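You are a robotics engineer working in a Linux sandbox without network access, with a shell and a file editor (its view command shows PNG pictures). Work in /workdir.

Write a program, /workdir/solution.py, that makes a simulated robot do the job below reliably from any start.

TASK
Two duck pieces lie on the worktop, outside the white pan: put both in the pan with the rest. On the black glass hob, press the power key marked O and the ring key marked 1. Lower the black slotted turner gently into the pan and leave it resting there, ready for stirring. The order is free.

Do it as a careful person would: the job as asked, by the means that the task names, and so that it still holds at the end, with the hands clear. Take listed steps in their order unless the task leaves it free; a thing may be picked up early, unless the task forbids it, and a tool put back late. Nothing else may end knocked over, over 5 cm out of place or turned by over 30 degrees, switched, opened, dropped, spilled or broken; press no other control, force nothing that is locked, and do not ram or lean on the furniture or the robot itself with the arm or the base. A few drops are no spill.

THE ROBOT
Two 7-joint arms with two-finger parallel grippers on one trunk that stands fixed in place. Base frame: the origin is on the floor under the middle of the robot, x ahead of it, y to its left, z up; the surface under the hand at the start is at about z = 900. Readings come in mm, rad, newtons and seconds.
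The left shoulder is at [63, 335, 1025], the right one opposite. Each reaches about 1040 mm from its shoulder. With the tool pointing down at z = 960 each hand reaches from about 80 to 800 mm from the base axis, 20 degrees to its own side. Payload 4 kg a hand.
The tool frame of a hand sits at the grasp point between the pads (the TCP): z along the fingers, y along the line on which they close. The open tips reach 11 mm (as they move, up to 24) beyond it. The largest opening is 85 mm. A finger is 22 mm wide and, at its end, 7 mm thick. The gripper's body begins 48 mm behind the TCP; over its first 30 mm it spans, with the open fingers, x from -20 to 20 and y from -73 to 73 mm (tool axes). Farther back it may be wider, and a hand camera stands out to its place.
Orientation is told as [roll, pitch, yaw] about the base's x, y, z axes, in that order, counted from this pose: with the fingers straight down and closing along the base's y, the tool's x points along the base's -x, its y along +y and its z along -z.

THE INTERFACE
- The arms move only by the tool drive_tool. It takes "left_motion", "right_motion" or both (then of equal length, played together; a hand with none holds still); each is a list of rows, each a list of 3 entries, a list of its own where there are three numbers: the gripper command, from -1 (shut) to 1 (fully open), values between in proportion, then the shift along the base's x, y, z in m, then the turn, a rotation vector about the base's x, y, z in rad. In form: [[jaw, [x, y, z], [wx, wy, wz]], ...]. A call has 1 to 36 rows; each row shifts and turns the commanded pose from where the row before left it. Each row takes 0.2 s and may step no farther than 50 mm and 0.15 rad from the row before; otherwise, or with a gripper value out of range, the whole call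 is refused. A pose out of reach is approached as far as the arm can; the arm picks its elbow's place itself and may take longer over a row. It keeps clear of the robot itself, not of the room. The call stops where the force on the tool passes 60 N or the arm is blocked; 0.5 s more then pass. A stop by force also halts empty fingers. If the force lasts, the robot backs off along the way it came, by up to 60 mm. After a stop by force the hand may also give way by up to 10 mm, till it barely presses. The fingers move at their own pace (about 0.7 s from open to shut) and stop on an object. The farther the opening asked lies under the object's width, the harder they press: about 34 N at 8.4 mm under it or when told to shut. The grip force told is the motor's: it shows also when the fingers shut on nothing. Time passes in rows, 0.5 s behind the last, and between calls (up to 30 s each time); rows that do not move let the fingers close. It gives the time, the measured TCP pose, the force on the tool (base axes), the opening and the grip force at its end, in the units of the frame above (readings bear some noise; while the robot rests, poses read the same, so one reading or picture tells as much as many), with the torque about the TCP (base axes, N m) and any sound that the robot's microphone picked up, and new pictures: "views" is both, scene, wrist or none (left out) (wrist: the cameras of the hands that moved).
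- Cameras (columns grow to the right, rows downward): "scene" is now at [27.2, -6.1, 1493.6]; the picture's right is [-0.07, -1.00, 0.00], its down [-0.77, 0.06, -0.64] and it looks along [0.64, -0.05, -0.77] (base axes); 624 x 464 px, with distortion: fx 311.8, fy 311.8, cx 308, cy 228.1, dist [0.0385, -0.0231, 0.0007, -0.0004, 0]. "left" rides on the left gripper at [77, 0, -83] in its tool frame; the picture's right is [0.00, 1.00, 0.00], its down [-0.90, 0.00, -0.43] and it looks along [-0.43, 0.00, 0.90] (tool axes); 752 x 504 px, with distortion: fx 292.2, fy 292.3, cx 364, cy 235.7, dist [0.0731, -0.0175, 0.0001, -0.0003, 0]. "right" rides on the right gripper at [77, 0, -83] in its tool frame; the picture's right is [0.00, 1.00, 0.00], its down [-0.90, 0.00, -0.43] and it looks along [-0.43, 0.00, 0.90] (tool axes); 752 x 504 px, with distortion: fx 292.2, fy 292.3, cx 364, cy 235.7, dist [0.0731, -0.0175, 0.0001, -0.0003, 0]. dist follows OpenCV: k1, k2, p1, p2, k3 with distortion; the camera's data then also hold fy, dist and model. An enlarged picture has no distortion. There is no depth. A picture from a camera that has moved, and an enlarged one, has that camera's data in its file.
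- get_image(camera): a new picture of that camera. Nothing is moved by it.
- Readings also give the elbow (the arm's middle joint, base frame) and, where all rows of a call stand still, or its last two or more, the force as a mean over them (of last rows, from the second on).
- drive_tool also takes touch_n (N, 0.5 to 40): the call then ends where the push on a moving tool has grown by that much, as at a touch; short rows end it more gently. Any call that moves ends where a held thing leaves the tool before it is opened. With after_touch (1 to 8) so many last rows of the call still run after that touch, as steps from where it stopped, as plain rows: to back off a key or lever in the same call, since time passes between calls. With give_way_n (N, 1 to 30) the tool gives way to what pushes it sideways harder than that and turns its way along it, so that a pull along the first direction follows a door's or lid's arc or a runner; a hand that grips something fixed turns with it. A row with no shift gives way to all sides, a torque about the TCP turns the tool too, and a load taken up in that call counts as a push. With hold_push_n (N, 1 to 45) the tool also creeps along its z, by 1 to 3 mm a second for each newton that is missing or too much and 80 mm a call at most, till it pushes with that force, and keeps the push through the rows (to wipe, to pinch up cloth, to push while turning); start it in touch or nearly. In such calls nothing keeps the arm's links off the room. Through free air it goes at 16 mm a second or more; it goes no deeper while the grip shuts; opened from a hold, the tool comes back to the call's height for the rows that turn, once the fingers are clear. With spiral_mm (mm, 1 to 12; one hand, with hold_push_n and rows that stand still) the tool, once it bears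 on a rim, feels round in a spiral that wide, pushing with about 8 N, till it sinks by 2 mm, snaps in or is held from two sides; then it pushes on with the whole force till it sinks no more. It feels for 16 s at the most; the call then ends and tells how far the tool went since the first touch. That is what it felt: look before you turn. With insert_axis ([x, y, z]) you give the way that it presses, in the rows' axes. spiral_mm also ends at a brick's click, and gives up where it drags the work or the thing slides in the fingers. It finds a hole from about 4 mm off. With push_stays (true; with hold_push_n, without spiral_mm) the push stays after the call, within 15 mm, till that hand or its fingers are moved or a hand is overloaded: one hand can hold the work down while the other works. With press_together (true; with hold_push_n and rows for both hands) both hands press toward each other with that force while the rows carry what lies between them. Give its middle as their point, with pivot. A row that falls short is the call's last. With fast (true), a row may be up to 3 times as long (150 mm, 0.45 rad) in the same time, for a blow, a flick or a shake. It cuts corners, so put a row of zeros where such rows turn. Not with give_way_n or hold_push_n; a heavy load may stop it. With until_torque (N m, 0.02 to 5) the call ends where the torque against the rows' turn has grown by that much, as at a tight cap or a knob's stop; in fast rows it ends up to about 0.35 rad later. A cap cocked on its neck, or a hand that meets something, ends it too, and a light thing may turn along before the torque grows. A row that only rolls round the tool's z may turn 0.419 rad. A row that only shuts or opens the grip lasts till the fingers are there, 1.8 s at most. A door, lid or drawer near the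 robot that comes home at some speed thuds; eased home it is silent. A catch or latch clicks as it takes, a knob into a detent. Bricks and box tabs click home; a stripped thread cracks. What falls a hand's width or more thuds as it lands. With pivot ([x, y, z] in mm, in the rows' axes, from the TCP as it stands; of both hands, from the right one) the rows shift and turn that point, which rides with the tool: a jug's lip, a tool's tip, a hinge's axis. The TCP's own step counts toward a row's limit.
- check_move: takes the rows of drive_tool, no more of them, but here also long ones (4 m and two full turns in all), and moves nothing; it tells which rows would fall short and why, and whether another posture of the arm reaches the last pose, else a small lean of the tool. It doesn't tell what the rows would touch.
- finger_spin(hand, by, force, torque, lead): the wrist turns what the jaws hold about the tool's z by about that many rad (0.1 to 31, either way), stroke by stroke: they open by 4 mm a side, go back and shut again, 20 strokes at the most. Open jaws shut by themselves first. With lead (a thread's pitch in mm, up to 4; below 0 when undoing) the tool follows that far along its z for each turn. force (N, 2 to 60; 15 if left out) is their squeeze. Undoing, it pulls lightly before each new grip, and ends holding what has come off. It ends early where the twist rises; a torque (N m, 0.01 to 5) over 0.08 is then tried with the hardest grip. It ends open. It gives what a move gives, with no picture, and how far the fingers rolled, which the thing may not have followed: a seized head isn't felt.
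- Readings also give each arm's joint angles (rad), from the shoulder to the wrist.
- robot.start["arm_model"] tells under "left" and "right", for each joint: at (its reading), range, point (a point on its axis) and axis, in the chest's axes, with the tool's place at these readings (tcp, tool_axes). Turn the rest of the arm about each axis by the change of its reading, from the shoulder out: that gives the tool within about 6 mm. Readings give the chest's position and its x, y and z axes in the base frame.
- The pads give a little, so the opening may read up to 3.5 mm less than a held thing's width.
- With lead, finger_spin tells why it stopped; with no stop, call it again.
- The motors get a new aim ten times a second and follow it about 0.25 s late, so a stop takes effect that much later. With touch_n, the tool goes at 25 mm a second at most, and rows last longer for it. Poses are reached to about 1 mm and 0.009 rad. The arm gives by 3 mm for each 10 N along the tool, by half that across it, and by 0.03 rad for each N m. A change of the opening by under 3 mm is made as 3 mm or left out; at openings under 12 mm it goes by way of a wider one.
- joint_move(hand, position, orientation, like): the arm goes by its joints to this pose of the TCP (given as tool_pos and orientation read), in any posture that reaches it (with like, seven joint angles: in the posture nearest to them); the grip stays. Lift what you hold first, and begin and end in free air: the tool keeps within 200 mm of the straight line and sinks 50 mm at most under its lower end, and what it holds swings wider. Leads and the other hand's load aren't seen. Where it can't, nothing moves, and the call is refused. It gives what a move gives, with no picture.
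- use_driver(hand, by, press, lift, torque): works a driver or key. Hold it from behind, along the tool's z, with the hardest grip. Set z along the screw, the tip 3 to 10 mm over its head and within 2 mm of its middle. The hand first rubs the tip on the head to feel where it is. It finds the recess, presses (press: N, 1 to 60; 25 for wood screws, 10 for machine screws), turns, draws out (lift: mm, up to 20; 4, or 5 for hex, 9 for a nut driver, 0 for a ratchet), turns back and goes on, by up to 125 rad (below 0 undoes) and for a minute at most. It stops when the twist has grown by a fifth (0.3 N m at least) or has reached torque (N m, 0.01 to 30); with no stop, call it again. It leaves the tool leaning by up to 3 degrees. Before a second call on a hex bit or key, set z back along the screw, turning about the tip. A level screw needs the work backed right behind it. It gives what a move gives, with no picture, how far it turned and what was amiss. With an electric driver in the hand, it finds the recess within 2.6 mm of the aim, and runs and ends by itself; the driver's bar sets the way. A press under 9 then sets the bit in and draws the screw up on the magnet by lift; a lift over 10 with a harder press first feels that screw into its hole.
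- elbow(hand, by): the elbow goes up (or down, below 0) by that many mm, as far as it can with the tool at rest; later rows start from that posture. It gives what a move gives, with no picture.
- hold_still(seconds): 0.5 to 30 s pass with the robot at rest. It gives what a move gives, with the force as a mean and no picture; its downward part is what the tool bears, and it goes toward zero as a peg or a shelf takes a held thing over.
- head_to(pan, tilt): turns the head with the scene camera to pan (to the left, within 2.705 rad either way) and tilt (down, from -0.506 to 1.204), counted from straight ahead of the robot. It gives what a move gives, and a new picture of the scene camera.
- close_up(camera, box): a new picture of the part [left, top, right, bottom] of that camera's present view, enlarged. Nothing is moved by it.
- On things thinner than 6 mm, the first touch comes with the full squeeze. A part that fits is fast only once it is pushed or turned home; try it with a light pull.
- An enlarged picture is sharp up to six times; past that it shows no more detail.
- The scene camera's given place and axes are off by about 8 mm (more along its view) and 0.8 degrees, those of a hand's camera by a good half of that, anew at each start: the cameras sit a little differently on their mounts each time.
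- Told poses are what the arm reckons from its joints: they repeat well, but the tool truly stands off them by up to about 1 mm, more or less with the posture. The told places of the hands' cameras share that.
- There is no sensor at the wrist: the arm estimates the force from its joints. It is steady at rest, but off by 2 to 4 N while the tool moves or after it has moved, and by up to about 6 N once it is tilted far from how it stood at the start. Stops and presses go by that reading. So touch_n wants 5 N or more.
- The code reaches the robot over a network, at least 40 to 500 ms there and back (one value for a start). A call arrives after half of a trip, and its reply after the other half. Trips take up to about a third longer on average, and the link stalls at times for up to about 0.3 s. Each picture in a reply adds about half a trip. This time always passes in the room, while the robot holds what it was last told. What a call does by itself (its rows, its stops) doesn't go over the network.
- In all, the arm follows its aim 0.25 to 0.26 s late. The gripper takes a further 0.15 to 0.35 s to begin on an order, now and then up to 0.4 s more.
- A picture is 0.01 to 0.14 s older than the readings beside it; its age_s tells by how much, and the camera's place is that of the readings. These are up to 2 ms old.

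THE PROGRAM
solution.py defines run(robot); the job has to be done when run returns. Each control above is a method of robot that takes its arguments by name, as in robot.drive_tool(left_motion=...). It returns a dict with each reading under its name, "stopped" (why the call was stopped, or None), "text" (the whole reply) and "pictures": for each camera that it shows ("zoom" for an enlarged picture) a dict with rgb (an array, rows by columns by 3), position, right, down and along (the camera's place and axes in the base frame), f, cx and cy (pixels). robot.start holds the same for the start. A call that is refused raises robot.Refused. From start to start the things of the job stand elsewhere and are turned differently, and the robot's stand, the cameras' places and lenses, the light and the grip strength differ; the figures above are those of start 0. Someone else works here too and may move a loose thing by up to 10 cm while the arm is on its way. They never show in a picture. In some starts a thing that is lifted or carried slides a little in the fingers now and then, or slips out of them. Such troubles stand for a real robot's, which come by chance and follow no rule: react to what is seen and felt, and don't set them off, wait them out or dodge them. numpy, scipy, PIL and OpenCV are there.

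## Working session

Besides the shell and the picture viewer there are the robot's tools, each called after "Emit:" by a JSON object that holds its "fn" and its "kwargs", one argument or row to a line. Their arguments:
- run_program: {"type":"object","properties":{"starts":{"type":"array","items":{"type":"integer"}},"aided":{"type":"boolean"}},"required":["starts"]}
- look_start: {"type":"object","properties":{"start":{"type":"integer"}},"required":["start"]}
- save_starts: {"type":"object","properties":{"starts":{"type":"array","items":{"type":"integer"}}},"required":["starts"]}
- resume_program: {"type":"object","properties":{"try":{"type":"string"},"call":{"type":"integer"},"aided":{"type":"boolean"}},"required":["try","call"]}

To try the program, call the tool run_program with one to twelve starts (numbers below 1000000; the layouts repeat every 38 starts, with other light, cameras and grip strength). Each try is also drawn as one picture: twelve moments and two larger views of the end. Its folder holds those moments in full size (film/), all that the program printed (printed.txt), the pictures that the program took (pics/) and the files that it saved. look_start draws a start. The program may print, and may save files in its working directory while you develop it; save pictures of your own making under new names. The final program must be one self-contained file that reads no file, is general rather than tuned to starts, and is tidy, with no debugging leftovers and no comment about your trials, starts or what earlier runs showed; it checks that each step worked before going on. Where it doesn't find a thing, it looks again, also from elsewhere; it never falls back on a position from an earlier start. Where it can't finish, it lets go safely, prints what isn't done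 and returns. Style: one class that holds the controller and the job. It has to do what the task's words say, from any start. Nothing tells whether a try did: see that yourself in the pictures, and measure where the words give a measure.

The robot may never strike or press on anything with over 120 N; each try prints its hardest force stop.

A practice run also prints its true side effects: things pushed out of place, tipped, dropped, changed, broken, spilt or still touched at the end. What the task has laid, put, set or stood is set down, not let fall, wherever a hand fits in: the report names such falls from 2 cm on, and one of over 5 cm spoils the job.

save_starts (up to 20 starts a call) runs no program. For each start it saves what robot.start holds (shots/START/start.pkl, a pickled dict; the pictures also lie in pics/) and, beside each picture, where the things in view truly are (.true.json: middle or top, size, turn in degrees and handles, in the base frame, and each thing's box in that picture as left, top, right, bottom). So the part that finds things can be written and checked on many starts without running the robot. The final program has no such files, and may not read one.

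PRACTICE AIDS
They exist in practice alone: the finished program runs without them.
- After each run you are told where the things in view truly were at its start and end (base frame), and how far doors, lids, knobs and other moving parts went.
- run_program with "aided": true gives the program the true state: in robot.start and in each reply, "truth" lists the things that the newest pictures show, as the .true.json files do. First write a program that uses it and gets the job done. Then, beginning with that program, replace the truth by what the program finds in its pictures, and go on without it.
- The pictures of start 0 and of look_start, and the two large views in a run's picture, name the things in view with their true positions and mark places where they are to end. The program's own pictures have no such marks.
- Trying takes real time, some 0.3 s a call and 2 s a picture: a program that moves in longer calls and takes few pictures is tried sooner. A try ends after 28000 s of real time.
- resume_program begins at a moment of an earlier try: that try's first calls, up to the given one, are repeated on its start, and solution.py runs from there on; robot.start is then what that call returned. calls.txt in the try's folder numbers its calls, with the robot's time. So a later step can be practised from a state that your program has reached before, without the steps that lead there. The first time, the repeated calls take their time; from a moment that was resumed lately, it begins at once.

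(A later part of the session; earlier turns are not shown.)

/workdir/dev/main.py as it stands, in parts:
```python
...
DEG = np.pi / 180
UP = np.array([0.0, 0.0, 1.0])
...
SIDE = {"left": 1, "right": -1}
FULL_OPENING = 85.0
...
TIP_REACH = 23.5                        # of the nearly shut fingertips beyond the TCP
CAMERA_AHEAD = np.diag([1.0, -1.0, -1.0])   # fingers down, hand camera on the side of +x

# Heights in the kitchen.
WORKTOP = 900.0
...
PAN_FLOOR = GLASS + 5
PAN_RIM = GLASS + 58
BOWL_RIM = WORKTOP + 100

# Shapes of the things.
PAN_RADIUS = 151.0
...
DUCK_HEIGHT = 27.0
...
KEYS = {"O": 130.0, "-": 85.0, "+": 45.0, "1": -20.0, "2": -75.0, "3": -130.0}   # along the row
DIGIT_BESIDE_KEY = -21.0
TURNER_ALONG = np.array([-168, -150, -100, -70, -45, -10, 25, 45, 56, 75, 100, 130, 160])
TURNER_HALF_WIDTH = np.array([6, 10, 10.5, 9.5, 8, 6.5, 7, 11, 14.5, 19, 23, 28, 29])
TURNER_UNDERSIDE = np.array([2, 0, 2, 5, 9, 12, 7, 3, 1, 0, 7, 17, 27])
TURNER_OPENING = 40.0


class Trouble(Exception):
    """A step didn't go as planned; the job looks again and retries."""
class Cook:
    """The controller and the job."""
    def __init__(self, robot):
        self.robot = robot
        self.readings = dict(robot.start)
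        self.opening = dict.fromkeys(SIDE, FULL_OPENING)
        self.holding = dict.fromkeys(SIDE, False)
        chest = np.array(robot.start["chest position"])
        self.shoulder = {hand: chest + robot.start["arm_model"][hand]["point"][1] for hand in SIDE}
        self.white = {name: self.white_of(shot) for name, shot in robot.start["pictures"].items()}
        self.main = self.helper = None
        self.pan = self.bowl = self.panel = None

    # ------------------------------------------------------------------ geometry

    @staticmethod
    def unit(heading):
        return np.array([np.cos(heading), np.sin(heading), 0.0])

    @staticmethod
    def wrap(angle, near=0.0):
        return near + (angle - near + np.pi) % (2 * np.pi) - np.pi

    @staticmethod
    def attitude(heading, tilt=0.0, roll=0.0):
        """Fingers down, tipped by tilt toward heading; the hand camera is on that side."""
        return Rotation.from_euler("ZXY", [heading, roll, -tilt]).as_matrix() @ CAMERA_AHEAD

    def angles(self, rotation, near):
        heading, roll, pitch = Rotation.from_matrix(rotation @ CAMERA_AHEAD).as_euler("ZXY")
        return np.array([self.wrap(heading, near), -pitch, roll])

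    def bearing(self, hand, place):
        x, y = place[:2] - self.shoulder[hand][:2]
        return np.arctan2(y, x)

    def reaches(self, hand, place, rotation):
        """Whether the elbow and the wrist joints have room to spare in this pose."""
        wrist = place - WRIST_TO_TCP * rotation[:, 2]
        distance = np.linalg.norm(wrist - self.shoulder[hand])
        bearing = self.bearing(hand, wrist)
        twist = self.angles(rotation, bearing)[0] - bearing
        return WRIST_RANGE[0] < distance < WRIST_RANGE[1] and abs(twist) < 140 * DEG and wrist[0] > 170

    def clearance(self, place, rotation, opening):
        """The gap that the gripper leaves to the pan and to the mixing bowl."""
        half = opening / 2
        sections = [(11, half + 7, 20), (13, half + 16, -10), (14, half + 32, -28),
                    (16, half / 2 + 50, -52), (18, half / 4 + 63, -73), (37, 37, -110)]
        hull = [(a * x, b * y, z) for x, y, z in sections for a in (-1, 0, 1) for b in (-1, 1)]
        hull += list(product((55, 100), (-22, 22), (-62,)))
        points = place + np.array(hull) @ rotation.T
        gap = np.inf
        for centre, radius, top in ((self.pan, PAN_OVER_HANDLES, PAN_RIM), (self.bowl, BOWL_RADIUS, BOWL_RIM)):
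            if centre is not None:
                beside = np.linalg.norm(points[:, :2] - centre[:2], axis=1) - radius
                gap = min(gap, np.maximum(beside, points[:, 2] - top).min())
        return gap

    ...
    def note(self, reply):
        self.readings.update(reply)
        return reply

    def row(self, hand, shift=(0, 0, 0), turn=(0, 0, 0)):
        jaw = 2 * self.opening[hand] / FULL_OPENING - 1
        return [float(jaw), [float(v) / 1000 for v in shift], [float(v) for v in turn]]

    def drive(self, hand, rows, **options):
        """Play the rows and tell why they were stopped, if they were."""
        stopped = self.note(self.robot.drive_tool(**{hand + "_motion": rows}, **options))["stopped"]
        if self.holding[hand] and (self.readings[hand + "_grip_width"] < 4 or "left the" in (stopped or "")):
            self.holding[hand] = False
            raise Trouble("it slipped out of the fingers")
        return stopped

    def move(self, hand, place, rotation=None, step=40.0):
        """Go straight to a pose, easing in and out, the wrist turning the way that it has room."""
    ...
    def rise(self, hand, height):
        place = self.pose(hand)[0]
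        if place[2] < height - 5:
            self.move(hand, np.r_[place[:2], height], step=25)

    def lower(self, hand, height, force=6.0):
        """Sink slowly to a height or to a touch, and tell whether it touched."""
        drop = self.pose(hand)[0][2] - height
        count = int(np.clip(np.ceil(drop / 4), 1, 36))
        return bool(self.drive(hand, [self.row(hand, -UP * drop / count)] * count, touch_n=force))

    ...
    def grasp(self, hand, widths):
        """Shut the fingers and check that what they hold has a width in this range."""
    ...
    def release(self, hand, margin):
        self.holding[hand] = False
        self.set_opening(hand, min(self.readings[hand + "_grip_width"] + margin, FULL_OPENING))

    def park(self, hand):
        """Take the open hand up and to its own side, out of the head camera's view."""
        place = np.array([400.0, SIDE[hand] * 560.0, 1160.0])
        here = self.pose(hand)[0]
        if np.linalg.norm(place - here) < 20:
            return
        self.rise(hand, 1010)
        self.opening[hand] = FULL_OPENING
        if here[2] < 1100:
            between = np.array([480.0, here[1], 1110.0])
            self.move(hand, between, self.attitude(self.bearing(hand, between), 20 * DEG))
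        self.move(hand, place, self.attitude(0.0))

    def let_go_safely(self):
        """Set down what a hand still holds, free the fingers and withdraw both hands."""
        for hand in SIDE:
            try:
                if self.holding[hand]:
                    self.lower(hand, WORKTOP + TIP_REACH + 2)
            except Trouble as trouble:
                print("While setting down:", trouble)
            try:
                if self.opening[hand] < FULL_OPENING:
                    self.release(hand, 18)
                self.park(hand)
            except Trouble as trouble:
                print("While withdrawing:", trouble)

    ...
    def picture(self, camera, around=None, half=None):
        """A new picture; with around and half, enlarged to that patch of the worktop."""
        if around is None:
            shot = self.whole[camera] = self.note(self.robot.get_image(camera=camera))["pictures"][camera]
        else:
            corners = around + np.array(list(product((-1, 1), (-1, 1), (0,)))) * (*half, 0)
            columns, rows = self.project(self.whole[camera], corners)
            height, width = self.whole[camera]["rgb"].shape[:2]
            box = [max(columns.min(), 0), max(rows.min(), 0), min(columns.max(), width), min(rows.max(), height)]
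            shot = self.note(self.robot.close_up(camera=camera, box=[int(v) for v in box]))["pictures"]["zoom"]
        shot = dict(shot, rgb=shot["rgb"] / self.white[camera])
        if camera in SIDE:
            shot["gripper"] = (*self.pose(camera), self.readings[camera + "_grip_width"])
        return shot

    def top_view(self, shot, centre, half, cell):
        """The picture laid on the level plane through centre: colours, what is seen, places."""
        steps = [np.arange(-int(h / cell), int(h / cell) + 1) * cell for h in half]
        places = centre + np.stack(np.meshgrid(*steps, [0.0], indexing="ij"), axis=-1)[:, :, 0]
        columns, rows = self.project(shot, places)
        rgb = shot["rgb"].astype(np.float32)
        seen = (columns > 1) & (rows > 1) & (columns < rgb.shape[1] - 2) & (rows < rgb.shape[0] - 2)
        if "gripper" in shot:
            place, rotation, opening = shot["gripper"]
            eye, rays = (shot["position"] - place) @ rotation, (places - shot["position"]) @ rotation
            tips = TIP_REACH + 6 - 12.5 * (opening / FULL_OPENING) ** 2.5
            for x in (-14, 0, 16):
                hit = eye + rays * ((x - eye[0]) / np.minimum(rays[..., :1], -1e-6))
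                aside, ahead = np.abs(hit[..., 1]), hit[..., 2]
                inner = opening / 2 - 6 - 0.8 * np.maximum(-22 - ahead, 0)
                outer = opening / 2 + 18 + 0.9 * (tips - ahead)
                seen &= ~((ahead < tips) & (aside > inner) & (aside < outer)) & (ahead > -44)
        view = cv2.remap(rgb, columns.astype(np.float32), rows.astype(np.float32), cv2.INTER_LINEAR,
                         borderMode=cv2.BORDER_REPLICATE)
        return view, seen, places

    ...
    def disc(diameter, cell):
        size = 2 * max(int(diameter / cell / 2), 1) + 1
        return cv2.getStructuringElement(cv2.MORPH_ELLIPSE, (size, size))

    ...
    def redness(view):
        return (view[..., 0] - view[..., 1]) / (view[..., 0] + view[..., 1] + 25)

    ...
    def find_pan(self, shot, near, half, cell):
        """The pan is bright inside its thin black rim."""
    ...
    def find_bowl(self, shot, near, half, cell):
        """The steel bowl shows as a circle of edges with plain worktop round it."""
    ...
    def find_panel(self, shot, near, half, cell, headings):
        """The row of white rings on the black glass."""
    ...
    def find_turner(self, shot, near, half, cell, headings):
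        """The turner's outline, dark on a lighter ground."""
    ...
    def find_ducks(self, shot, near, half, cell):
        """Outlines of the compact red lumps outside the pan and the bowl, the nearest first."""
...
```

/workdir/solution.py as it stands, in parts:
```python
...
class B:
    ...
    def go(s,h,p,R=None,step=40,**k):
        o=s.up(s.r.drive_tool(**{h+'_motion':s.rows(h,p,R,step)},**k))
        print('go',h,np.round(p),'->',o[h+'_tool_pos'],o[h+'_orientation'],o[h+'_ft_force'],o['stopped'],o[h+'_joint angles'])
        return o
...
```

```bash
cd /workdir && python3 - <<'E'
s=open('dev/main.py').read()
s=s.replace("""        self.main = self.helper = None
""","""        self.whole = {}                 # each camera's latest whole picture
        self.main = self.helper = None  # the hand on the side of the pan, and the other one
""")
a=s.index("    def park(self, hand):"); b=s.index("    def let_go_safely")
s=s[:a]+'''    def park(self, hand):
        """Take the open hand up and to its own side, out of the head camera's view."""
        place = np.array([450.0, SIDE[hand] * 560.0, 1160.0])
        here = self.pose(hand)[0]
        if np.linalg.norm(place - here) < 20:
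            return
        self.rise(hand, HOVER)
        self.opening[hand] = FULL_OPENING
        between = np.array([480.0, 0.7 * here[1] + 0.3 * place[1], 1130.0])
        self.move(hand, *self.within_reach(hand, between))
        self.move(hand, place, self.attitude(0.0))

'''+s[b:]
s=s.replace('''    def clearance(self''','''    def within_reach(self, hand, place, least_tilt=0):
        """The most upright pose at a place, or as near to it as the hand gets."""
        heading = self.bearing(hand, place)
        for short, tilt in product(range(0, 400, 20), range(least_tilt, 46, 5)):
            pose = place - short * self.unit(heading), self.attitude(heading, tilt * DEG)
            if self.reaches(hand, *pose):
                return pose
        return place, self.attitude(heading)

    def clearance(self''')
s=s.replace("BOWL_RIM = WORKTOP + 100\n","BOWL_RIM = WORKTOP + 100\nHOVER = WORKTOP + 140                   # a TCP this high carries things over both rims\n")
s=s.replace('''            shot["gripper"] = (*self.pose(camera), self.readings[camera + "_grip_width"])''','''            shot["gripper"] = (*self.pose(camera), self.readings[camera + "_grip_width"], self.holding[camera])''')
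s=s.replace('''            place, rotation, opening = shot["gripper"]''','''            place, rotation, opening, holding = shot["gripper"]''')
s=s.replace('''            tips = TIP_REACH + 6 - 12.5 * (opening / FULL_OPENING) ** 2.5
            for x in (-14, 0, 16):''','''            tips = TIP_REACH + (14 if holding else 6) - 12.5 * (opening / FULL_OPENING) ** 2.5
            gap = -10 if holding else opening / 2 - 6
            for x in (-14, 0, 26 if holding else 16):''')
s=s.replace("inner = opening / 2 - 6 - 0.8","inner = gap - 0.8")
s+='''
    # ------------------------------------------------------------------ looking round

    def survey(self, pan=0.0, tilt=0.85):
        """A head picture of the worktop with both hands out of the way."""
        for hand in SIDE:
            self.park(hand)
        if np.abs(np.subtract(self.readings["head pan, tilt"], (pan, tilt))).max() > 0.02:
            self.note(self.robot.head_to(pan=pan, tilt=tilt))
        return self.picture("scene")

    def look_down(self, hand, place, height, least_tilt=0):
        """A hand camera's picture of a place, with the TCP above it at this height."""
        self.rise(hand, HOVER - 30)
        self.move(hand, *self.within_reach(hand, np.r_[place[:2], height], least_tilt))
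        return self.picture(hand)

    def find_fixtures(self):
        """Find the pan, the keys and the bowl roughly, and give the hands their roles."""
        for pan, tilt in HEAD_VIEWS:
            shot = self.survey(pan, tilt)
            pan_score, pan, _ = self.find_pan(shot, AHEAD, (400, 560), 3)
            panel_score, *panel = self.find_panel(shot, AHEAD, (300, 500), 2, np.arange(-12, 13, 3) * DEG)
            if pan_score > 0.15 and panel_score > 0.3:
                self.pan, self.panel = pan, panel
                score, bowl, _ = self.find_bowl(shot, AHEAD, (400, 620), 3)
                self.bowl = bowl if score > 0.28 and np.linalg.norm(bowl - pan) > 250 else None
                self.main, self.helper = ("right", "left") if pan[1] < 0 else ("left", "right")
                return True
        return False

    def refine_pan(self, shot):
        score, pan, _ = self.find_pan(shot, self.pan, (290, 290), 1.5)
        if score < 0.25:
            raise Trouble("the pan's rim isn't in view")
        self.pan = pan

    def look_into_pan(self, hand):
        """Fix the pan's place; give where meat lies in it and those cells' offsets from its middle."""
        back = 35 * self.unit(self.bearing(hand, self.pan))
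        shot = self.look_down(hand, self.pan - back, PAN_RIM + 125, least_tilt=30)
        self.refine_pan(shot)
        view, seen, places = self.top_view(shot, np.r_[self.pan[:2], PAN_FLOOR + 20], (160, 160), 1)
        offsets = places[..., :2] - self.pan[:2]
        meat = (self.redness(cv2.GaussianBlur(view, (0, 0), 1)) > 0.13).astype(np.uint8)
        meat = cv2.morphologyEx(meat, cv2.MORPH_CLOSE, self.disc(3, 1))
        meat = cv2.morphologyEx(meat, cv2.MORPH_OPEN, self.disc(9, 1))
        return ((meat > 0) | ~seen) & (np.linalg.norm(offsets, axis=2) < 122), offsets

    # ------------------------------------------------------------------ the duck pieces

    def plan_duck_grip(self, hand, shot, ducks):
        """Across the piece's narrowest way, with room for the fingers: (place, rotation, opening)."""
        centre, outline = ducks[0]
        ray = centre - shot["position"]
        smear = 0.6 * DUCK_HEIGHT * ray[:2] / ray[2]
        view, seen, places = self.top_view(shot, centre, (70, 70), 2)
        grey = view.max(axis=2)
        offsets = places[..., :2] - centre[:2]
        things = [offsets[seen & (grey < 0.3 * np.percentile(grey, 80)) & (np.linalg.norm(offsets, axis=2) > 26)]]
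        things += [other - centre[:2] for _, other in ducks[1:] for _ in range(10)]
        things = np.vstack(things)
        plans = []
        for twist, tilt in product(range(-120, 121, 5), (0, 10, 20, 30)):
            rotation = self.attitude(self.bearing(hand, centre) + twist * DEG, tilt * DEG)
            across = rotation[:2, 1]
            width = np.ptp(outline @ across) - abs(smear @ across)
            opening = min(width + 30, FULL_OPENING)
            place = np.r_[centre[:2], WORKTOP + 8 + 11 * np.sin(tilt * DEG)] - TIP_REACH * rotation[:, 2]
            place[:2] += 7 * rotation[:2, 2]
            if not all(self.reaches(hand, np.r_[place[:2], z], rotation) for z in (place[2], HOVER - 30)):
                continue
            beside = np.abs(things @ (across[1], -across[0])) < 16
            crowd = np.sum(beside & (np.abs(things @ across) < opening / 2 + 16))
            cost = (width + 0.15 * tilt + 0.02 * abs(twist) + min(0.3 * crowd, 20)
                    + 2 * max(8 - self.clearance(place, rotation, opening), 0))
            plans.append((cost, (place, rotation, opening)))
        if not plans:
            raise Trouble("the duck piece is out of reach")
        return min(plans, key=lambda plan: plan[0])[1]

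    def pick_duck(self, hand, centre):
        """Look, line up, look again and take the piece; tell its width, or None if none is there."""
        shot = self.look_down(hand, centre - 25 * self.unit(self.bearing(hand, centre)), HOVER + 20)
        for lined_up in (False, True, True, True):
            ducks = self.find_ducks(shot, centre, (160, 160), 1)
            if not ducks:
                return None
            moved = np.linalg.norm((ducks[0][0] - centre)[:2])
            if lined_up and moved < 15:
                break
            centre = ducks[0][0]
            place, rotation, self.opening[hand] = self.plan_duck_grip(hand, shot, ducks)
            self.move(hand, np.r_[place[:2], HOVER - 30], rotation)
            shot = self.picture(hand)
        else:
            raise Trouble("the duck piece doesn't stay where it was seen")
        place[:2] += (ducks[0][0] - centre)[:2]
        self.move(hand, place + 35 * UP, rotation, step=20)
        self.lower(hand, place[2], force=8)
        if self.pose(hand)[0][2] > place[2] + 8:
            raise Trouble("a finger met something on the way down")
        width = self.grasp(hand, (12, 55))
        self.rise(hand, HOVER - 30)
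        return width

    def plan_duck_spot(self, hand, meat, offsets, width):
        """The pose that sets the held piece on the barest patch of the pan's floor."""
        taken = meat | (np.linalg.norm(offsets, axis=2) > 112)
        crowd = (taken + 0.2 * np.exp(-ndimage.distance_transform_edt(~taken) / 6)).astype(np.float32)
        x, y = np.mgrid[-50:51, -50:51]
        plans = []
        for twist in range(-60, 61, 15):
            heading = self.bearing(hand, self.pan) + twist * DEG
            along, across = x * np.cos(heading) + y * np.sin(heading), y * np.cos(heading) - x * np.sin(heading)
            piece = (along / 22) ** 2 + (across / (width / 2 + 4)) ** 2 < 1
            fingers = (np.abs(along + 4) < 15) & (np.abs(across) < width / 2 + 13)
            overlap = cv2.filter2D(crowd, -1, np.maximum(2.0 * piece, fingers).astype(np.float32))
            hollows = (overlap == ndimage.minimum_filter(overlap, 15)) & ~taken
            for cell, tilt in product(zip(*np.nonzero(hollows)), range(15, 51, 5)):
                rotation = self.attitude(heading, tilt * DEG)
                place = np.r_[self.pan[:2] + offsets[cell], PAN_FLOOR + 18] - 17 * rotation[:, 2]
                if self.reaches(hand, np.r_[place[:2], HOVER - 30], rotation):
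                    plans.append((overlap[cell] + 3 * tilt + 0.3 * abs(twist), (place, rotation)))
        if not plans:
            raise Trouble("the pan is out of reach")
        return min(plans, key=lambda plan: plan[0])[1]

    def place_duck(self, hand, width):
        place, rotation = self.plan_duck_spot(hand, *self.look_into_pan(hand), width)
        self.move(hand, np.r_[place[:2], HOVER - 30], rotation, step=25)
        self.move(hand, place + 35 * UP, step=15)
        self.lower(hand, place[2] - 8)
        self.release(hand, 10)
        self.rise(hand, HOVER - 30)

    def put_ducks_in_pan(self):
        placed, not_ducks, views = 0, [], list(HEAD_VIEWS)
        for _ in range(14):
            seen = self.find_ducks(self.survey(*views[0]), AHEAD - (150, 0, 0), (300, 520), 2)
            seen = [centre for centre, _ in seen if all(np.linalg.norm(centre - other) > 25 for other in not_ducks)]
            if not seen:
                views.pop(0)
                if placed >= 2 or not views:
                    return placed >= 2
                continue
            near = np.linalg.norm((seen[0] - self.shoulder[self.main])[:2]) < 800
            hand = self.main if near else self.helper
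            try:
                width = self.pick_duck(hand, seen[0])
                if width is None:
                    not_ducks.append(seen[0])
                    continue
                self.place_duck(hand, width)
                placed += 1
            except Trouble as trouble:
                print("Duck piece:", trouble)
                self.let_go_safely()
        return False

    # ------------------------------------------------------------------ the keys

    def on_panel(self, along_row):
        centre, heading = self.panel
        return centre + along_row * self.unit(heading + 90 * DEG)

    def read_hob(self, hand):
        """Fix the keys' place from close by; give the red digits beside the three ring keys."""
        centre, heading = self.panel
        for back in (40, -10, 90):
            self.rise(hand, HOVER - 30)
            self.move(hand, np.r_[centre[:2], HOVER] - back * self.unit(heading), self.attitude(heading, 10 * DEG))
            shot = self.picture(hand)
            score, *panel = self.find_panel(shot, centre, (75, 210), 0.75, heading + np.arange(-3, 3.1, 0.75) * DEG)
            if score > 0.35:
                break
        else:
            raise Trouble("the keys aren't in view")
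        self.panel = panel
        shot = self.picture(hand, self.on_panel(KEYS["2"] + DIGIT_BESIDE_KEY), (40, 85))
        views = [self.top_view(shot, self.on_panel(KEYS[ring] + DIGIT_BESIDE_KEY), (14, 11), 0.5)[0] for ring in "123"]
        return [np.clip((view[..., 0] - view[..., 1:].max(axis=2) - 20) / 60, 0, 1) for view in views]

    @staticmethod
    def hob_state(digits):
        """Whether the display is lit, and whether ring 1 shows other than the idle rings' zero."""
        lit = [digit.sum() > 40 for digit in digits]
        if sum(lit) < 2:
            return False, False
        likeness = [cv2.matchTemplate(np.pad(digits[0], 8), idle, cv2.TM_CCORR_NORMED).max() for idle in digits[1:]]
        return True, lit[0] and max(likeness) < 0.8

    def press(self, hand, key, force):
        """One press with the shut fingertips, backing off in the same call."""
        self.opening[hand] = 0.0
        above = self.on_panel(KEYS[key]) + (TIP_REACH + 14) * UP
        self.move(hand, above + 35 * UP, self.attitude(self.panel[1]))
        self.move(hand, above, step=15)
        down = [self.row(hand, -2 * UP)] * int(12 + force / 3)
        after = [self.row(hand, -2 * UP), self.row(hand), self.row(hand, 12 * UP), self.row(hand, 20 * UP)]
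        self.drive(hand, down + after, touch_n=force, after_touch=len(after))
        self.rise(hand, HOVER - 30)
        self.opening[hand] = FULL_OPENING

    def switch_on_ring(self):
        """Press the power key, then ring key 1; a key is pressed again, harder, only if it didn't take."""
        forces = {key: [8, 14, 24, 38] for key in "O1"}
        for _ in range(12):
            try:
                powered, ring_on = self.hob_state(self.read_hob(self.main))
                key = "1" if powered else "O"
                if ring_on or not forces[key]:
                    return ring_on
                self.press(self.main, key, forces[key].pop(0))
            except Trouble as trouble:
                print("Hob:", trouble)
                self.let_go_safely()
        return False

    # ------------------------------------------------------------------ the turner

    def plan_turner_grip(self, centre, heading):
        """(hand, place, rotation, final): final if that hold can go on to lay it in the pan."""
        plans = []
        for hand, along, tilt, roll, back in product(SIDE, (-100, -80, -60, -45, -25), (0, 15, 25, 35, 40, 45),
                                                     (-12, -6, 0, 6, 12), (0, 180)):
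            rotation = self.attitude(heading + back * DEG, tilt * DEG, roll * DEG)
            place = centre + along * self.unit(heading) - 16 * rotation[:, 2]
            place[2] = WORKTOP + 3 + np.abs(rotation[2]) @ (11, 16, TIP_REACH)
            if not (self.reaches(hand, place, rotation) and self.reaches(hand, np.r_[place[:2], HOVER], rotation)):
                continue
            final = hand == self.main and not back and tilt >= 35 and along in (-60, -45)
            cost = (60 * (not final) + 0.3 * abs(along + 55) + 0.3 * abs(tilt - (37 if final else 20)) + abs(roll)
                    + 8 * max(14 - self.clearance(place, rotation, TURNER_OPENING), 0))
            plans.append((cost, (hand, place, rotation, final)))
        if not plans:
            raise Trouble("the turner is out of reach")
        return min(plans, key=lambda plan: plan[0])[1]

    def spot_turner(self, shot, centre):
        """The turner's middle and the way its blade points, from a hand camera."""
        near = np.r_[centre[:2], WORKTOP + 13]
        _, centre, heading = self.find_turner(shot, near, (300, 300), 3, np.arange(0, 360, 4) * DEG)
        score, centre, heading = self.find_turner(shot, centre, (200, 200), 1.25, heading + np.arange(-4, 4.1, 0.5) * DEG)
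        if score < 0.55:
            raise Trouble("the turner isn't where it was seen")
        return centre, heading

    def pick_turner(self, centre, heading):
        """Take the turner by its handle: (hand, final, the hand's pose in the turner's own frame)."""
        hand = self.plan_turner_grip(centre, heading)[0]
        shot = self.look_down(hand, centre, HOVER + 85, least_tilt=25)
        if self.bowl is not None:
            score, bowl, _ = self.find_bowl(shot, self.bowl, (170, 170), 1.5)
            if score > 0.3 and np.linalg.norm(bowl - self.bowl) < 55:
                self.bowl = bowl
        centre, heading = self.spot_turner(shot, centre)
        for _ in range(4):
            hand, place, rotation, final = self.plan_turner_grip(centre, heading)
            self.park(self.helper if hand == self.main else self.main)
            self.opening[hand] = TURNER_OPENING
            self.move(hand, np.r_[place[:2], HOVER], rotation)
            planned = self.frame(np.r_[centre[:2], WORKTOP], heading)
            centre, heading = self.spot_turner(self.picture(hand), centre)
            lying = self.frame(np.r_[centre[:2], WORKTOP], heading)
            hold = self.relative((place, rotation), planned)
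            if np.linalg.norm(lying[0] - planned[0]) < 18 and np.abs(lying[1] - planned[1]).max() < 0.08:
                break
        else:
            raise Trouble("the turner doesn't stay where it was seen")
        place, rotation = self.absolute(hold, lying)
        self.move(hand, np.r_[place[:2], HOVER - 15], rotation)
        self.move(hand, place + 25 * UP, step=15)
        self.lower(hand, place[2], force=8)
        if self.pose(hand)[0][2] > place[2] + 6:
            raise Trouble("a finger met something on the way down")
        self.grasp(hand, (8, 28))
        self.move(hand, np.r_[place[:2], HOVER], step=15)
        return hand, final, hold

    def relay_turner(self, hand, hold):
        """Lay the turner on the strip before the hob, where the main hand can take it the right way."""
        side = SIDE[self.helper]
        lying = self.frame(np.array([self.panel[0][0] - 160, side * 130, WORKTOP]), side * 60 * DEG)
        place, rotation = self.absolute(hold, lying)
        self.move(hand, np.r_[place[:2], HOVER], rotation, step=25)
        self.move(hand, place + 25 * UP, step=15)
        self.lower(hand, place[2] - 1.5)
        self.release(hand, 20)
        self.rise(hand, HOVER)

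    def plan_turner_rest(self, hand, hold, meat, offsets):
        """Where the blade lies lowest with the handle on the rim: that point of the rim, heading, pitch."""
        radius = np.linalg.norm(offsets, axis=2)
        ground = np.maximum(np.interp(radius, (112, 135, PAN_RADIUS), (PAN_FLOOR, PAN_FLOOR + 22, PAN_RIM)),
                            PAN_FLOOR + 24 * meat)
        along = np.repeat(np.arange(-30, 165, 5), 7)
        across = np.tile(np.linspace(-1, 1, 7), len(along) // 7) * np.interp(along, TURNER_ALONG, TURNER_HALF_WIDTH)
        under = np.interp(along, TURNER_ALONG, TURNER_UNDERSIDE) - TURNER_ON_RIM[2]
        lever = along - TURNER_ON_RIM[0]
        plans = []
        for twist, aside in product(range(-50, 51, 5), range(-25, 26, 5)):
            heading = self.bearing(hand, self.pan) + twist * DEG
            ahead, left = self.unit(heading), self.unit(heading + 90 * DEG)
            rim = aside * left - np.sqrt(PAN_RADIUS ** 2 - aside ** 2) * ahead
            cells = rim + lever[:, None] * ahead + across[:, None] * left
            below = ndimage.map_coordinates(ground, (cells[:, :2] - offsets[0, 0]).T, order=0, mode="nearest")
            pitch = np.arcsin(np.min((PAN_RIM + under - below) / lever))
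            place, rotation = self.absolute(hold, self.resting(rim, heading, pitch + BLADE_FIRST))
            if self.reaches(hand, place + 70 * UP, rotation):
                plans.append((-pitch / DEG + 0.04 * abs(twist) + 0.06 * abs(aside), (rim, heading, pitch)))
        if not plans:
            raise Trouble("the pan is out of reach")
        return min(plans, key=lambda plan: plan[0])[1]

    def resting(self, rim, heading, pitch):
        """The turner's frame with its handle on the rim, at this offset from the pan's middle."""
        place, rotation = self.frame(self.pan + rim, heading, pitch)
        return place - rotation @ TURNER_ON_RIM, rotation

    def lay_turner_in_pan(self, hand, hold, meat, offsets):
        """Lower it blade first till the handle meets the rim, and let go."""
        rim, heading, pitch = self.plan_turner_rest(hand, hold, meat, offsets)
        place, rotation = self.absolute(hold, self.resting(rim, heading, pitch + BLADE_FIRST))
        self.move(hand, place + 70 * UP, rotation, step=25)
        self.refine_pan(self.picture(hand))
        place, rotation = self.absolute(hold, self.resting(rim, heading, pitch + BLADE_FIRST))
        self.move(hand, place + 70 * UP, step=25)
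        self.move(hand, place + 40 * UP, step=10)
        self.lower(hand, place[2] - 8)
        self.release(hand, 18)
        self.move(hand, self.pose(hand)[0] + 60 * UP - 15 * self.unit(heading), step=15)

    def turner_rests_in_pan(self):
        """Whether its blade and its middle are seen well inside the rim."""
        self.opening[self.main] = FULL_OPENING
        back = 60 * self.unit(self.bearing(self.main, self.pan))
        shot = self.look_down(self.main, self.pan - back, PAN_RIM + 135, least_tilt=30)
        score, centre, heading = self.find_turner(shot, self.pan - 15 * UP, (240, 240), 2, np.arange(0, 360, 3) * DEG)
        inside = [np.linalg.norm((centre + along * self.unit(heading) - self.pan)[:2]) for along in (-20, 150)]
        return score > 0.4 and inside[0] < PAN_RADIUS - 25 and inside[1] < PAN_RADIUS - 10

    def put_turner_in_pan(self):
        meat = None
        views = list(HEAD_VIEWS)
        for _ in range(9):
            try:
                if meat is None:
                    meat, offsets = self.look_into_pan(self.main)
                shot = self.survey(*views[0])
                score, centre, heading = self.find_turner(shot, AHEAD, (480, 520), 3, np.arange(0, 360, 4) * DEG)
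                if score < 0.45 or np.linalg.norm((centre - self.pan)[:2]) < PAN_RADIUS:
                    if self.turner_rests_in_pan():
                        return True
                    views.append(views.pop(0))
                    continue
                hand, final, hold = self.pick_turner(centre, heading)
                if not final:
                    self.relay_turner(hand, hold)
                    continue
                self.lay_turner_in_pan(hand, hold, meat, offsets)
                if self.turner_rests_in_pan():
                    return True
            except Trouble as trouble:
                print("Turner:", trouble)
                self.let_go_safely()
        return False

    # ------------------------------------------------------------------ the job

    def run(self):
        steps = {"the duck pieces put in the pan": self.put_ducks_in_pan,
                 "the power key and ring key 1 pressed": self.switch_on_ring,
                 "the turner laid in the pan": self.put_turner_in_pan}
        undone = list(steps)
        try:
            if self.find_fixtures():
                for name, step in steps.items():
                    if step():
                        undone.remove(name)
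            else:
                print("The pan and the hob's keys weren't found.")
        except (Trouble, self.robot.Refused) as trouble:
            print("Stopped:", trouble)
        self.let_go_safely()
        print("Not done: " + "; ".join(undone) if undone else "All done.")


def run(robot):
    Cook(robot).run()
'''
s=s.replace('''    def angles(self, rotation''','''    @staticmethod
    def frame(place, heading, pitch=0.0):
        """A thing's own frame: x toward heading, dipping by pitch."""
        return place, Rotation.from_euler("ZY", [heading, pitch]).as_matrix()

    @staticmethod
    def relative(pose, frame):
        return frame[1].T @ (pose[0] - frame[0]), frame[1].T @ pose[1]

    @staticmethod
    def absolute(pose, frame):
        return frame[0] + frame[1] @ pose[0], frame[1] @ pose[1]

    def angles(self, rotation''')
s=s.replace("TURNER_OPENING = 40.0\n","""TURNER_ON_RIM = np.array([-98.0, 0.0, 2.0])     # the point of the handle that is laid on the rim
TURNER_OPENING = 40.0
BLADE_FIRST = 4 * DEG                   # held this much steeper than it will lie, the blade lands first
""")
s=s.replace("# Heights in the kitchen.","""HEAD_VIEWS = ((0.0, 0.85), (0.3, 0.75), (-0.3, 0.95))     # pan, tilt
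AHEAD = np.array([620.0, 0.0, 913.0])   # the middle of what the arms reach on the worktop

# Heights in the kitchen.""")
open('dev/main.py','w').write(s)
E
cat > dev/debug.py <<'E'


# ---- debug wrapper (development only)
import pickle as _pk, time as _tm, functools as _ft, traceback as _tb
_log=[]; _shots=[]
def _L(*a): _log.append(' '.join(str(x) for x in a))
def _r(v):
    if isinstance(v,dict): return 'shot%s'%v.get('id','')
    if isinstance(v,np.ndarray):
        if v.shape==(3,3):
            h,r,p=Rotation.from_matrix(v@CAMERA_AHEAD).as_euler('ZXY',degrees=True); return 'R(%.0f,%.0f,%.0f)'%(h,-p,r)
        return '['+','.join('%.0f'%x for x in v)+']' if v.ndim==1 and v.size<4 else '~'
    if isinstance(v,(list,tuple)): return '('+' '.join(_r(x) for x in v)+')'
    if isinstance(v,(float,np.floating)): return '%.2f'%v
    return str(v)
def _wrap(name):
    f=getattr(Cook,name)
    def g(self,*a,**k):
        t=_tm.process_time()
        r=f(self,*a,**k)
        _L('  ',name,_r([x for x in a if isinstance(x,(str,dict))]),'->',_r(r),'cpu%.1f'%(_tm.process_time()-t)); return r
    setattr(Cook,name,g)
for _n in ['find_pan','find_bowl','find_panel','find_turner','find_ducks','plan_duck_grip','plan_duck_spot','plan_turner_grip','plan_turner_rest','turner_rests_in_pan']: _wrap(_n)
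_hs=Cook.hob_state
def _hob(d):
    r=_hs(d); _L('   hob',[int(x.sum()) for x in d],[round(float(cv2.matchTemplate(np.pad(d[0],8),i,cv2.TM_CCORR_NORMED).max()),2) for i in d[1:]],r); return r
Cook.hob_state=staticmethod(_hob)
_pic=Cook.picture
def _picture(self,camera,*a):
    s=_pic(self,camera,*a); s['id']=len(_shots)
    _shots.append(dict(s,rgb=cv2.imencode('.jpg',np.clip(s['rgb']*self.white[camera]+.5,0,255).astype(np.uint8),[1,97])[1],white=self.white[camera],camera=camera,truth=self.readings.get('truth'),pan=self.pan,bowl=self.bowl,panel=self.panel,caller=_tb.extract_stack()[-3].name+'/'+_tb.extract_stack()[-2].name))
    return s
Cook.picture=_picture
class _Rob:
    def __init__(s,r): s.r=r; s.start=r.start; s.Refused=r.Refused; s.n=0
    def __getattr__(s,name):
        f=getattr(s.r,name)
        def g(**k):
            o=f(**k); s.n+=1
            if name=='drive_tool':
                h='left' if 'left_motion' in k else 'right'
                who=[x.name for x in _tb.extract_stack()[:-1] if x.name not in ('drive','g')][-2:]
                _L(s.n,'%.0fs'%o['time'],h[0],'/'.join(who),len(k[h+'_motion']),o[h+'_tool_pos'],'F',o[h+'_ft_force'],'w',o[h+'_grip_width'],'q',np.round(o[h+'_joint angles'],1).tolist(),(o['stopped'] or '')[:150],[l for l in o['text'].split('\n') if 'sound' in l or 'heard' in l] or '')
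            for t in o.get('truth',[]):
                if t['name']=='slotted turner' or (t['name']=='duck piece' and t['size'] in ([36,30,29],[31,39,25])):
                    key=t['name']+str(t['size']); v=(t['centre'],t['yaw'],t['tilt'],t['foot_top_z'])
                    if s.__dict__.get(key)!=v: s.__dict__[key]=v; _L('      TRUE',t['name'][:7],t['size'][0],*v)
            return o
        return g
def run(robot):
    try: Cook(_Rob(robot)).run()
    except Exception: _L(_tb.format_exc()); raise
    finally:
        open('log.txt','w').write('\n'.join(_log)+'\n'); _pk.dump(_shots,open('shots.pkl','wb'))
E
cat dev/main.py dev/debug.py > solution.py; python3 -c "import solution"
```

```text
(no output)
```

Emit:
{"fn": "run_program", "kwargs": {
  "starts": [2],
  "aided": true
}}

```text
start 2: the program ran to its end; ended at 230 s after 125 calls; force stops 0; side effects: none; picture: runs/005_start2/film.png
truly, at the start (base frame, mm): duck piece middle [373.0, -64.0, 914.0], turned 92.0 degrees; shallow casserole pan middle [836.0, -108.0, 934.0], turned -90.0 degrees; duck piece middle [315.0, 53.0, 912.0], turned 174.0 degrees; hob power key middle [574.0, 10.0, 905.0], slid to -0.0 (shut 0.0, open 2.0); left zone key middle [574.0, -140.0, 905.0], slid to -0.0 (shut 0.0, open 2.0); slotted turner middle [576.0, 157.0, 916.0], turned 3.0 degrees; middle zone key middle [574.0, -195.0, 905.0], slid to -0.0 (shut 0.0, open 2.0); right zone key middle [574.0, -250.0, 905.0], slid to -0.0 (shut 0.0, open 2.0); minus key middle [574.0, -35.0, 905.0], slid to -0.0 (shut 0.0, open 2.0); plus key middle [574.0, -75.0, 905.0], slid to -0.0 (shut 0.0, open 2.0)
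truly, at the end (base frame, mm): duck piece middle [900.0, -69.0, 928.0], turned 45.0 degrees; shallow casserole pan middle [836.0, -108.0, 934.0], turned -90.0 degrees; duck piece middle [873.0, -94.0, 927.0], turned 101.0 degrees; hob power key middle [574.0, 10.0, 905.0], slid to -0.0 (shut 0.0, open 2.0); left zone key middle [574.0, -140.0, 905.0], slid to -0.0 (shut 0.0, open 2.0); slotted turner middle [776.0, -124.0, 956.0], turned 17.0 degrees; measuring jug middle [650.0, 715.0, 972.0], turned -102.0 degrees; steel mixing bowl middle [665.0, 400.0, 950.0], turned -90.0 degrees; whisk middle [700.0, 570.0, 927.0], turned 178.0 degrees; wire skimmer middle [740.0, -574.0, 916.0], turned -118.0 degrees; right zone key middle [574.0, -250.0, 905.0], slid to -0.0 (shut 0.0, open 2.0); spoon rest middle [693.0, -325.0, 915.0], turned -89.0 degrees; trivet middle [650.0, -850.0, 909.0], turned -90.0 degrees; kettle switch middle [789.0, 730.0, 938.0], turned to 0.0 degrees (shut 0.0, open 14.0)
truly, parts that move: hob power key slides from 0 (shut) to 2 (open) mm: -0 at the start, -0 to -0 on the way, -0 at the end; left zone key slides from 0 (shut) to 2 (open) mm: -0 at the start, -0 to -0 on the way, -0 at the end; middle zone key slides from 0 (shut) to 2 (open) mm: -0 at the start, -0 to -0 on the way, -0 at the end; right zone key slides from 0 (shut) to 2 (open) mm: -0 at the start, -0 to -0 on the way, -0 at the end; minus key slides from 0 (shut) to 2 (open) mm: -0 at the start, -0 to -0 on the way, -0 at the end; plus key slides from 0 (shut) to 2 (open) mm: -0 at the start, -0 to -0 on the way, -0 at the end; top drawer unit drawer slides from 0 (shut) to 635 (open) mm: 0 at the start, 0 to 0 on the way, 0 at the end; kettle switch turns from 0 (shut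) to 14 (open) degrees: 0 at the start, 0 to 0 on the way, 0 at the end
Duck piece: it slipped out of the fingers
Duck piece: it slipped out of the fingers
Duck piece: a finger met something on the way down
All done.
```

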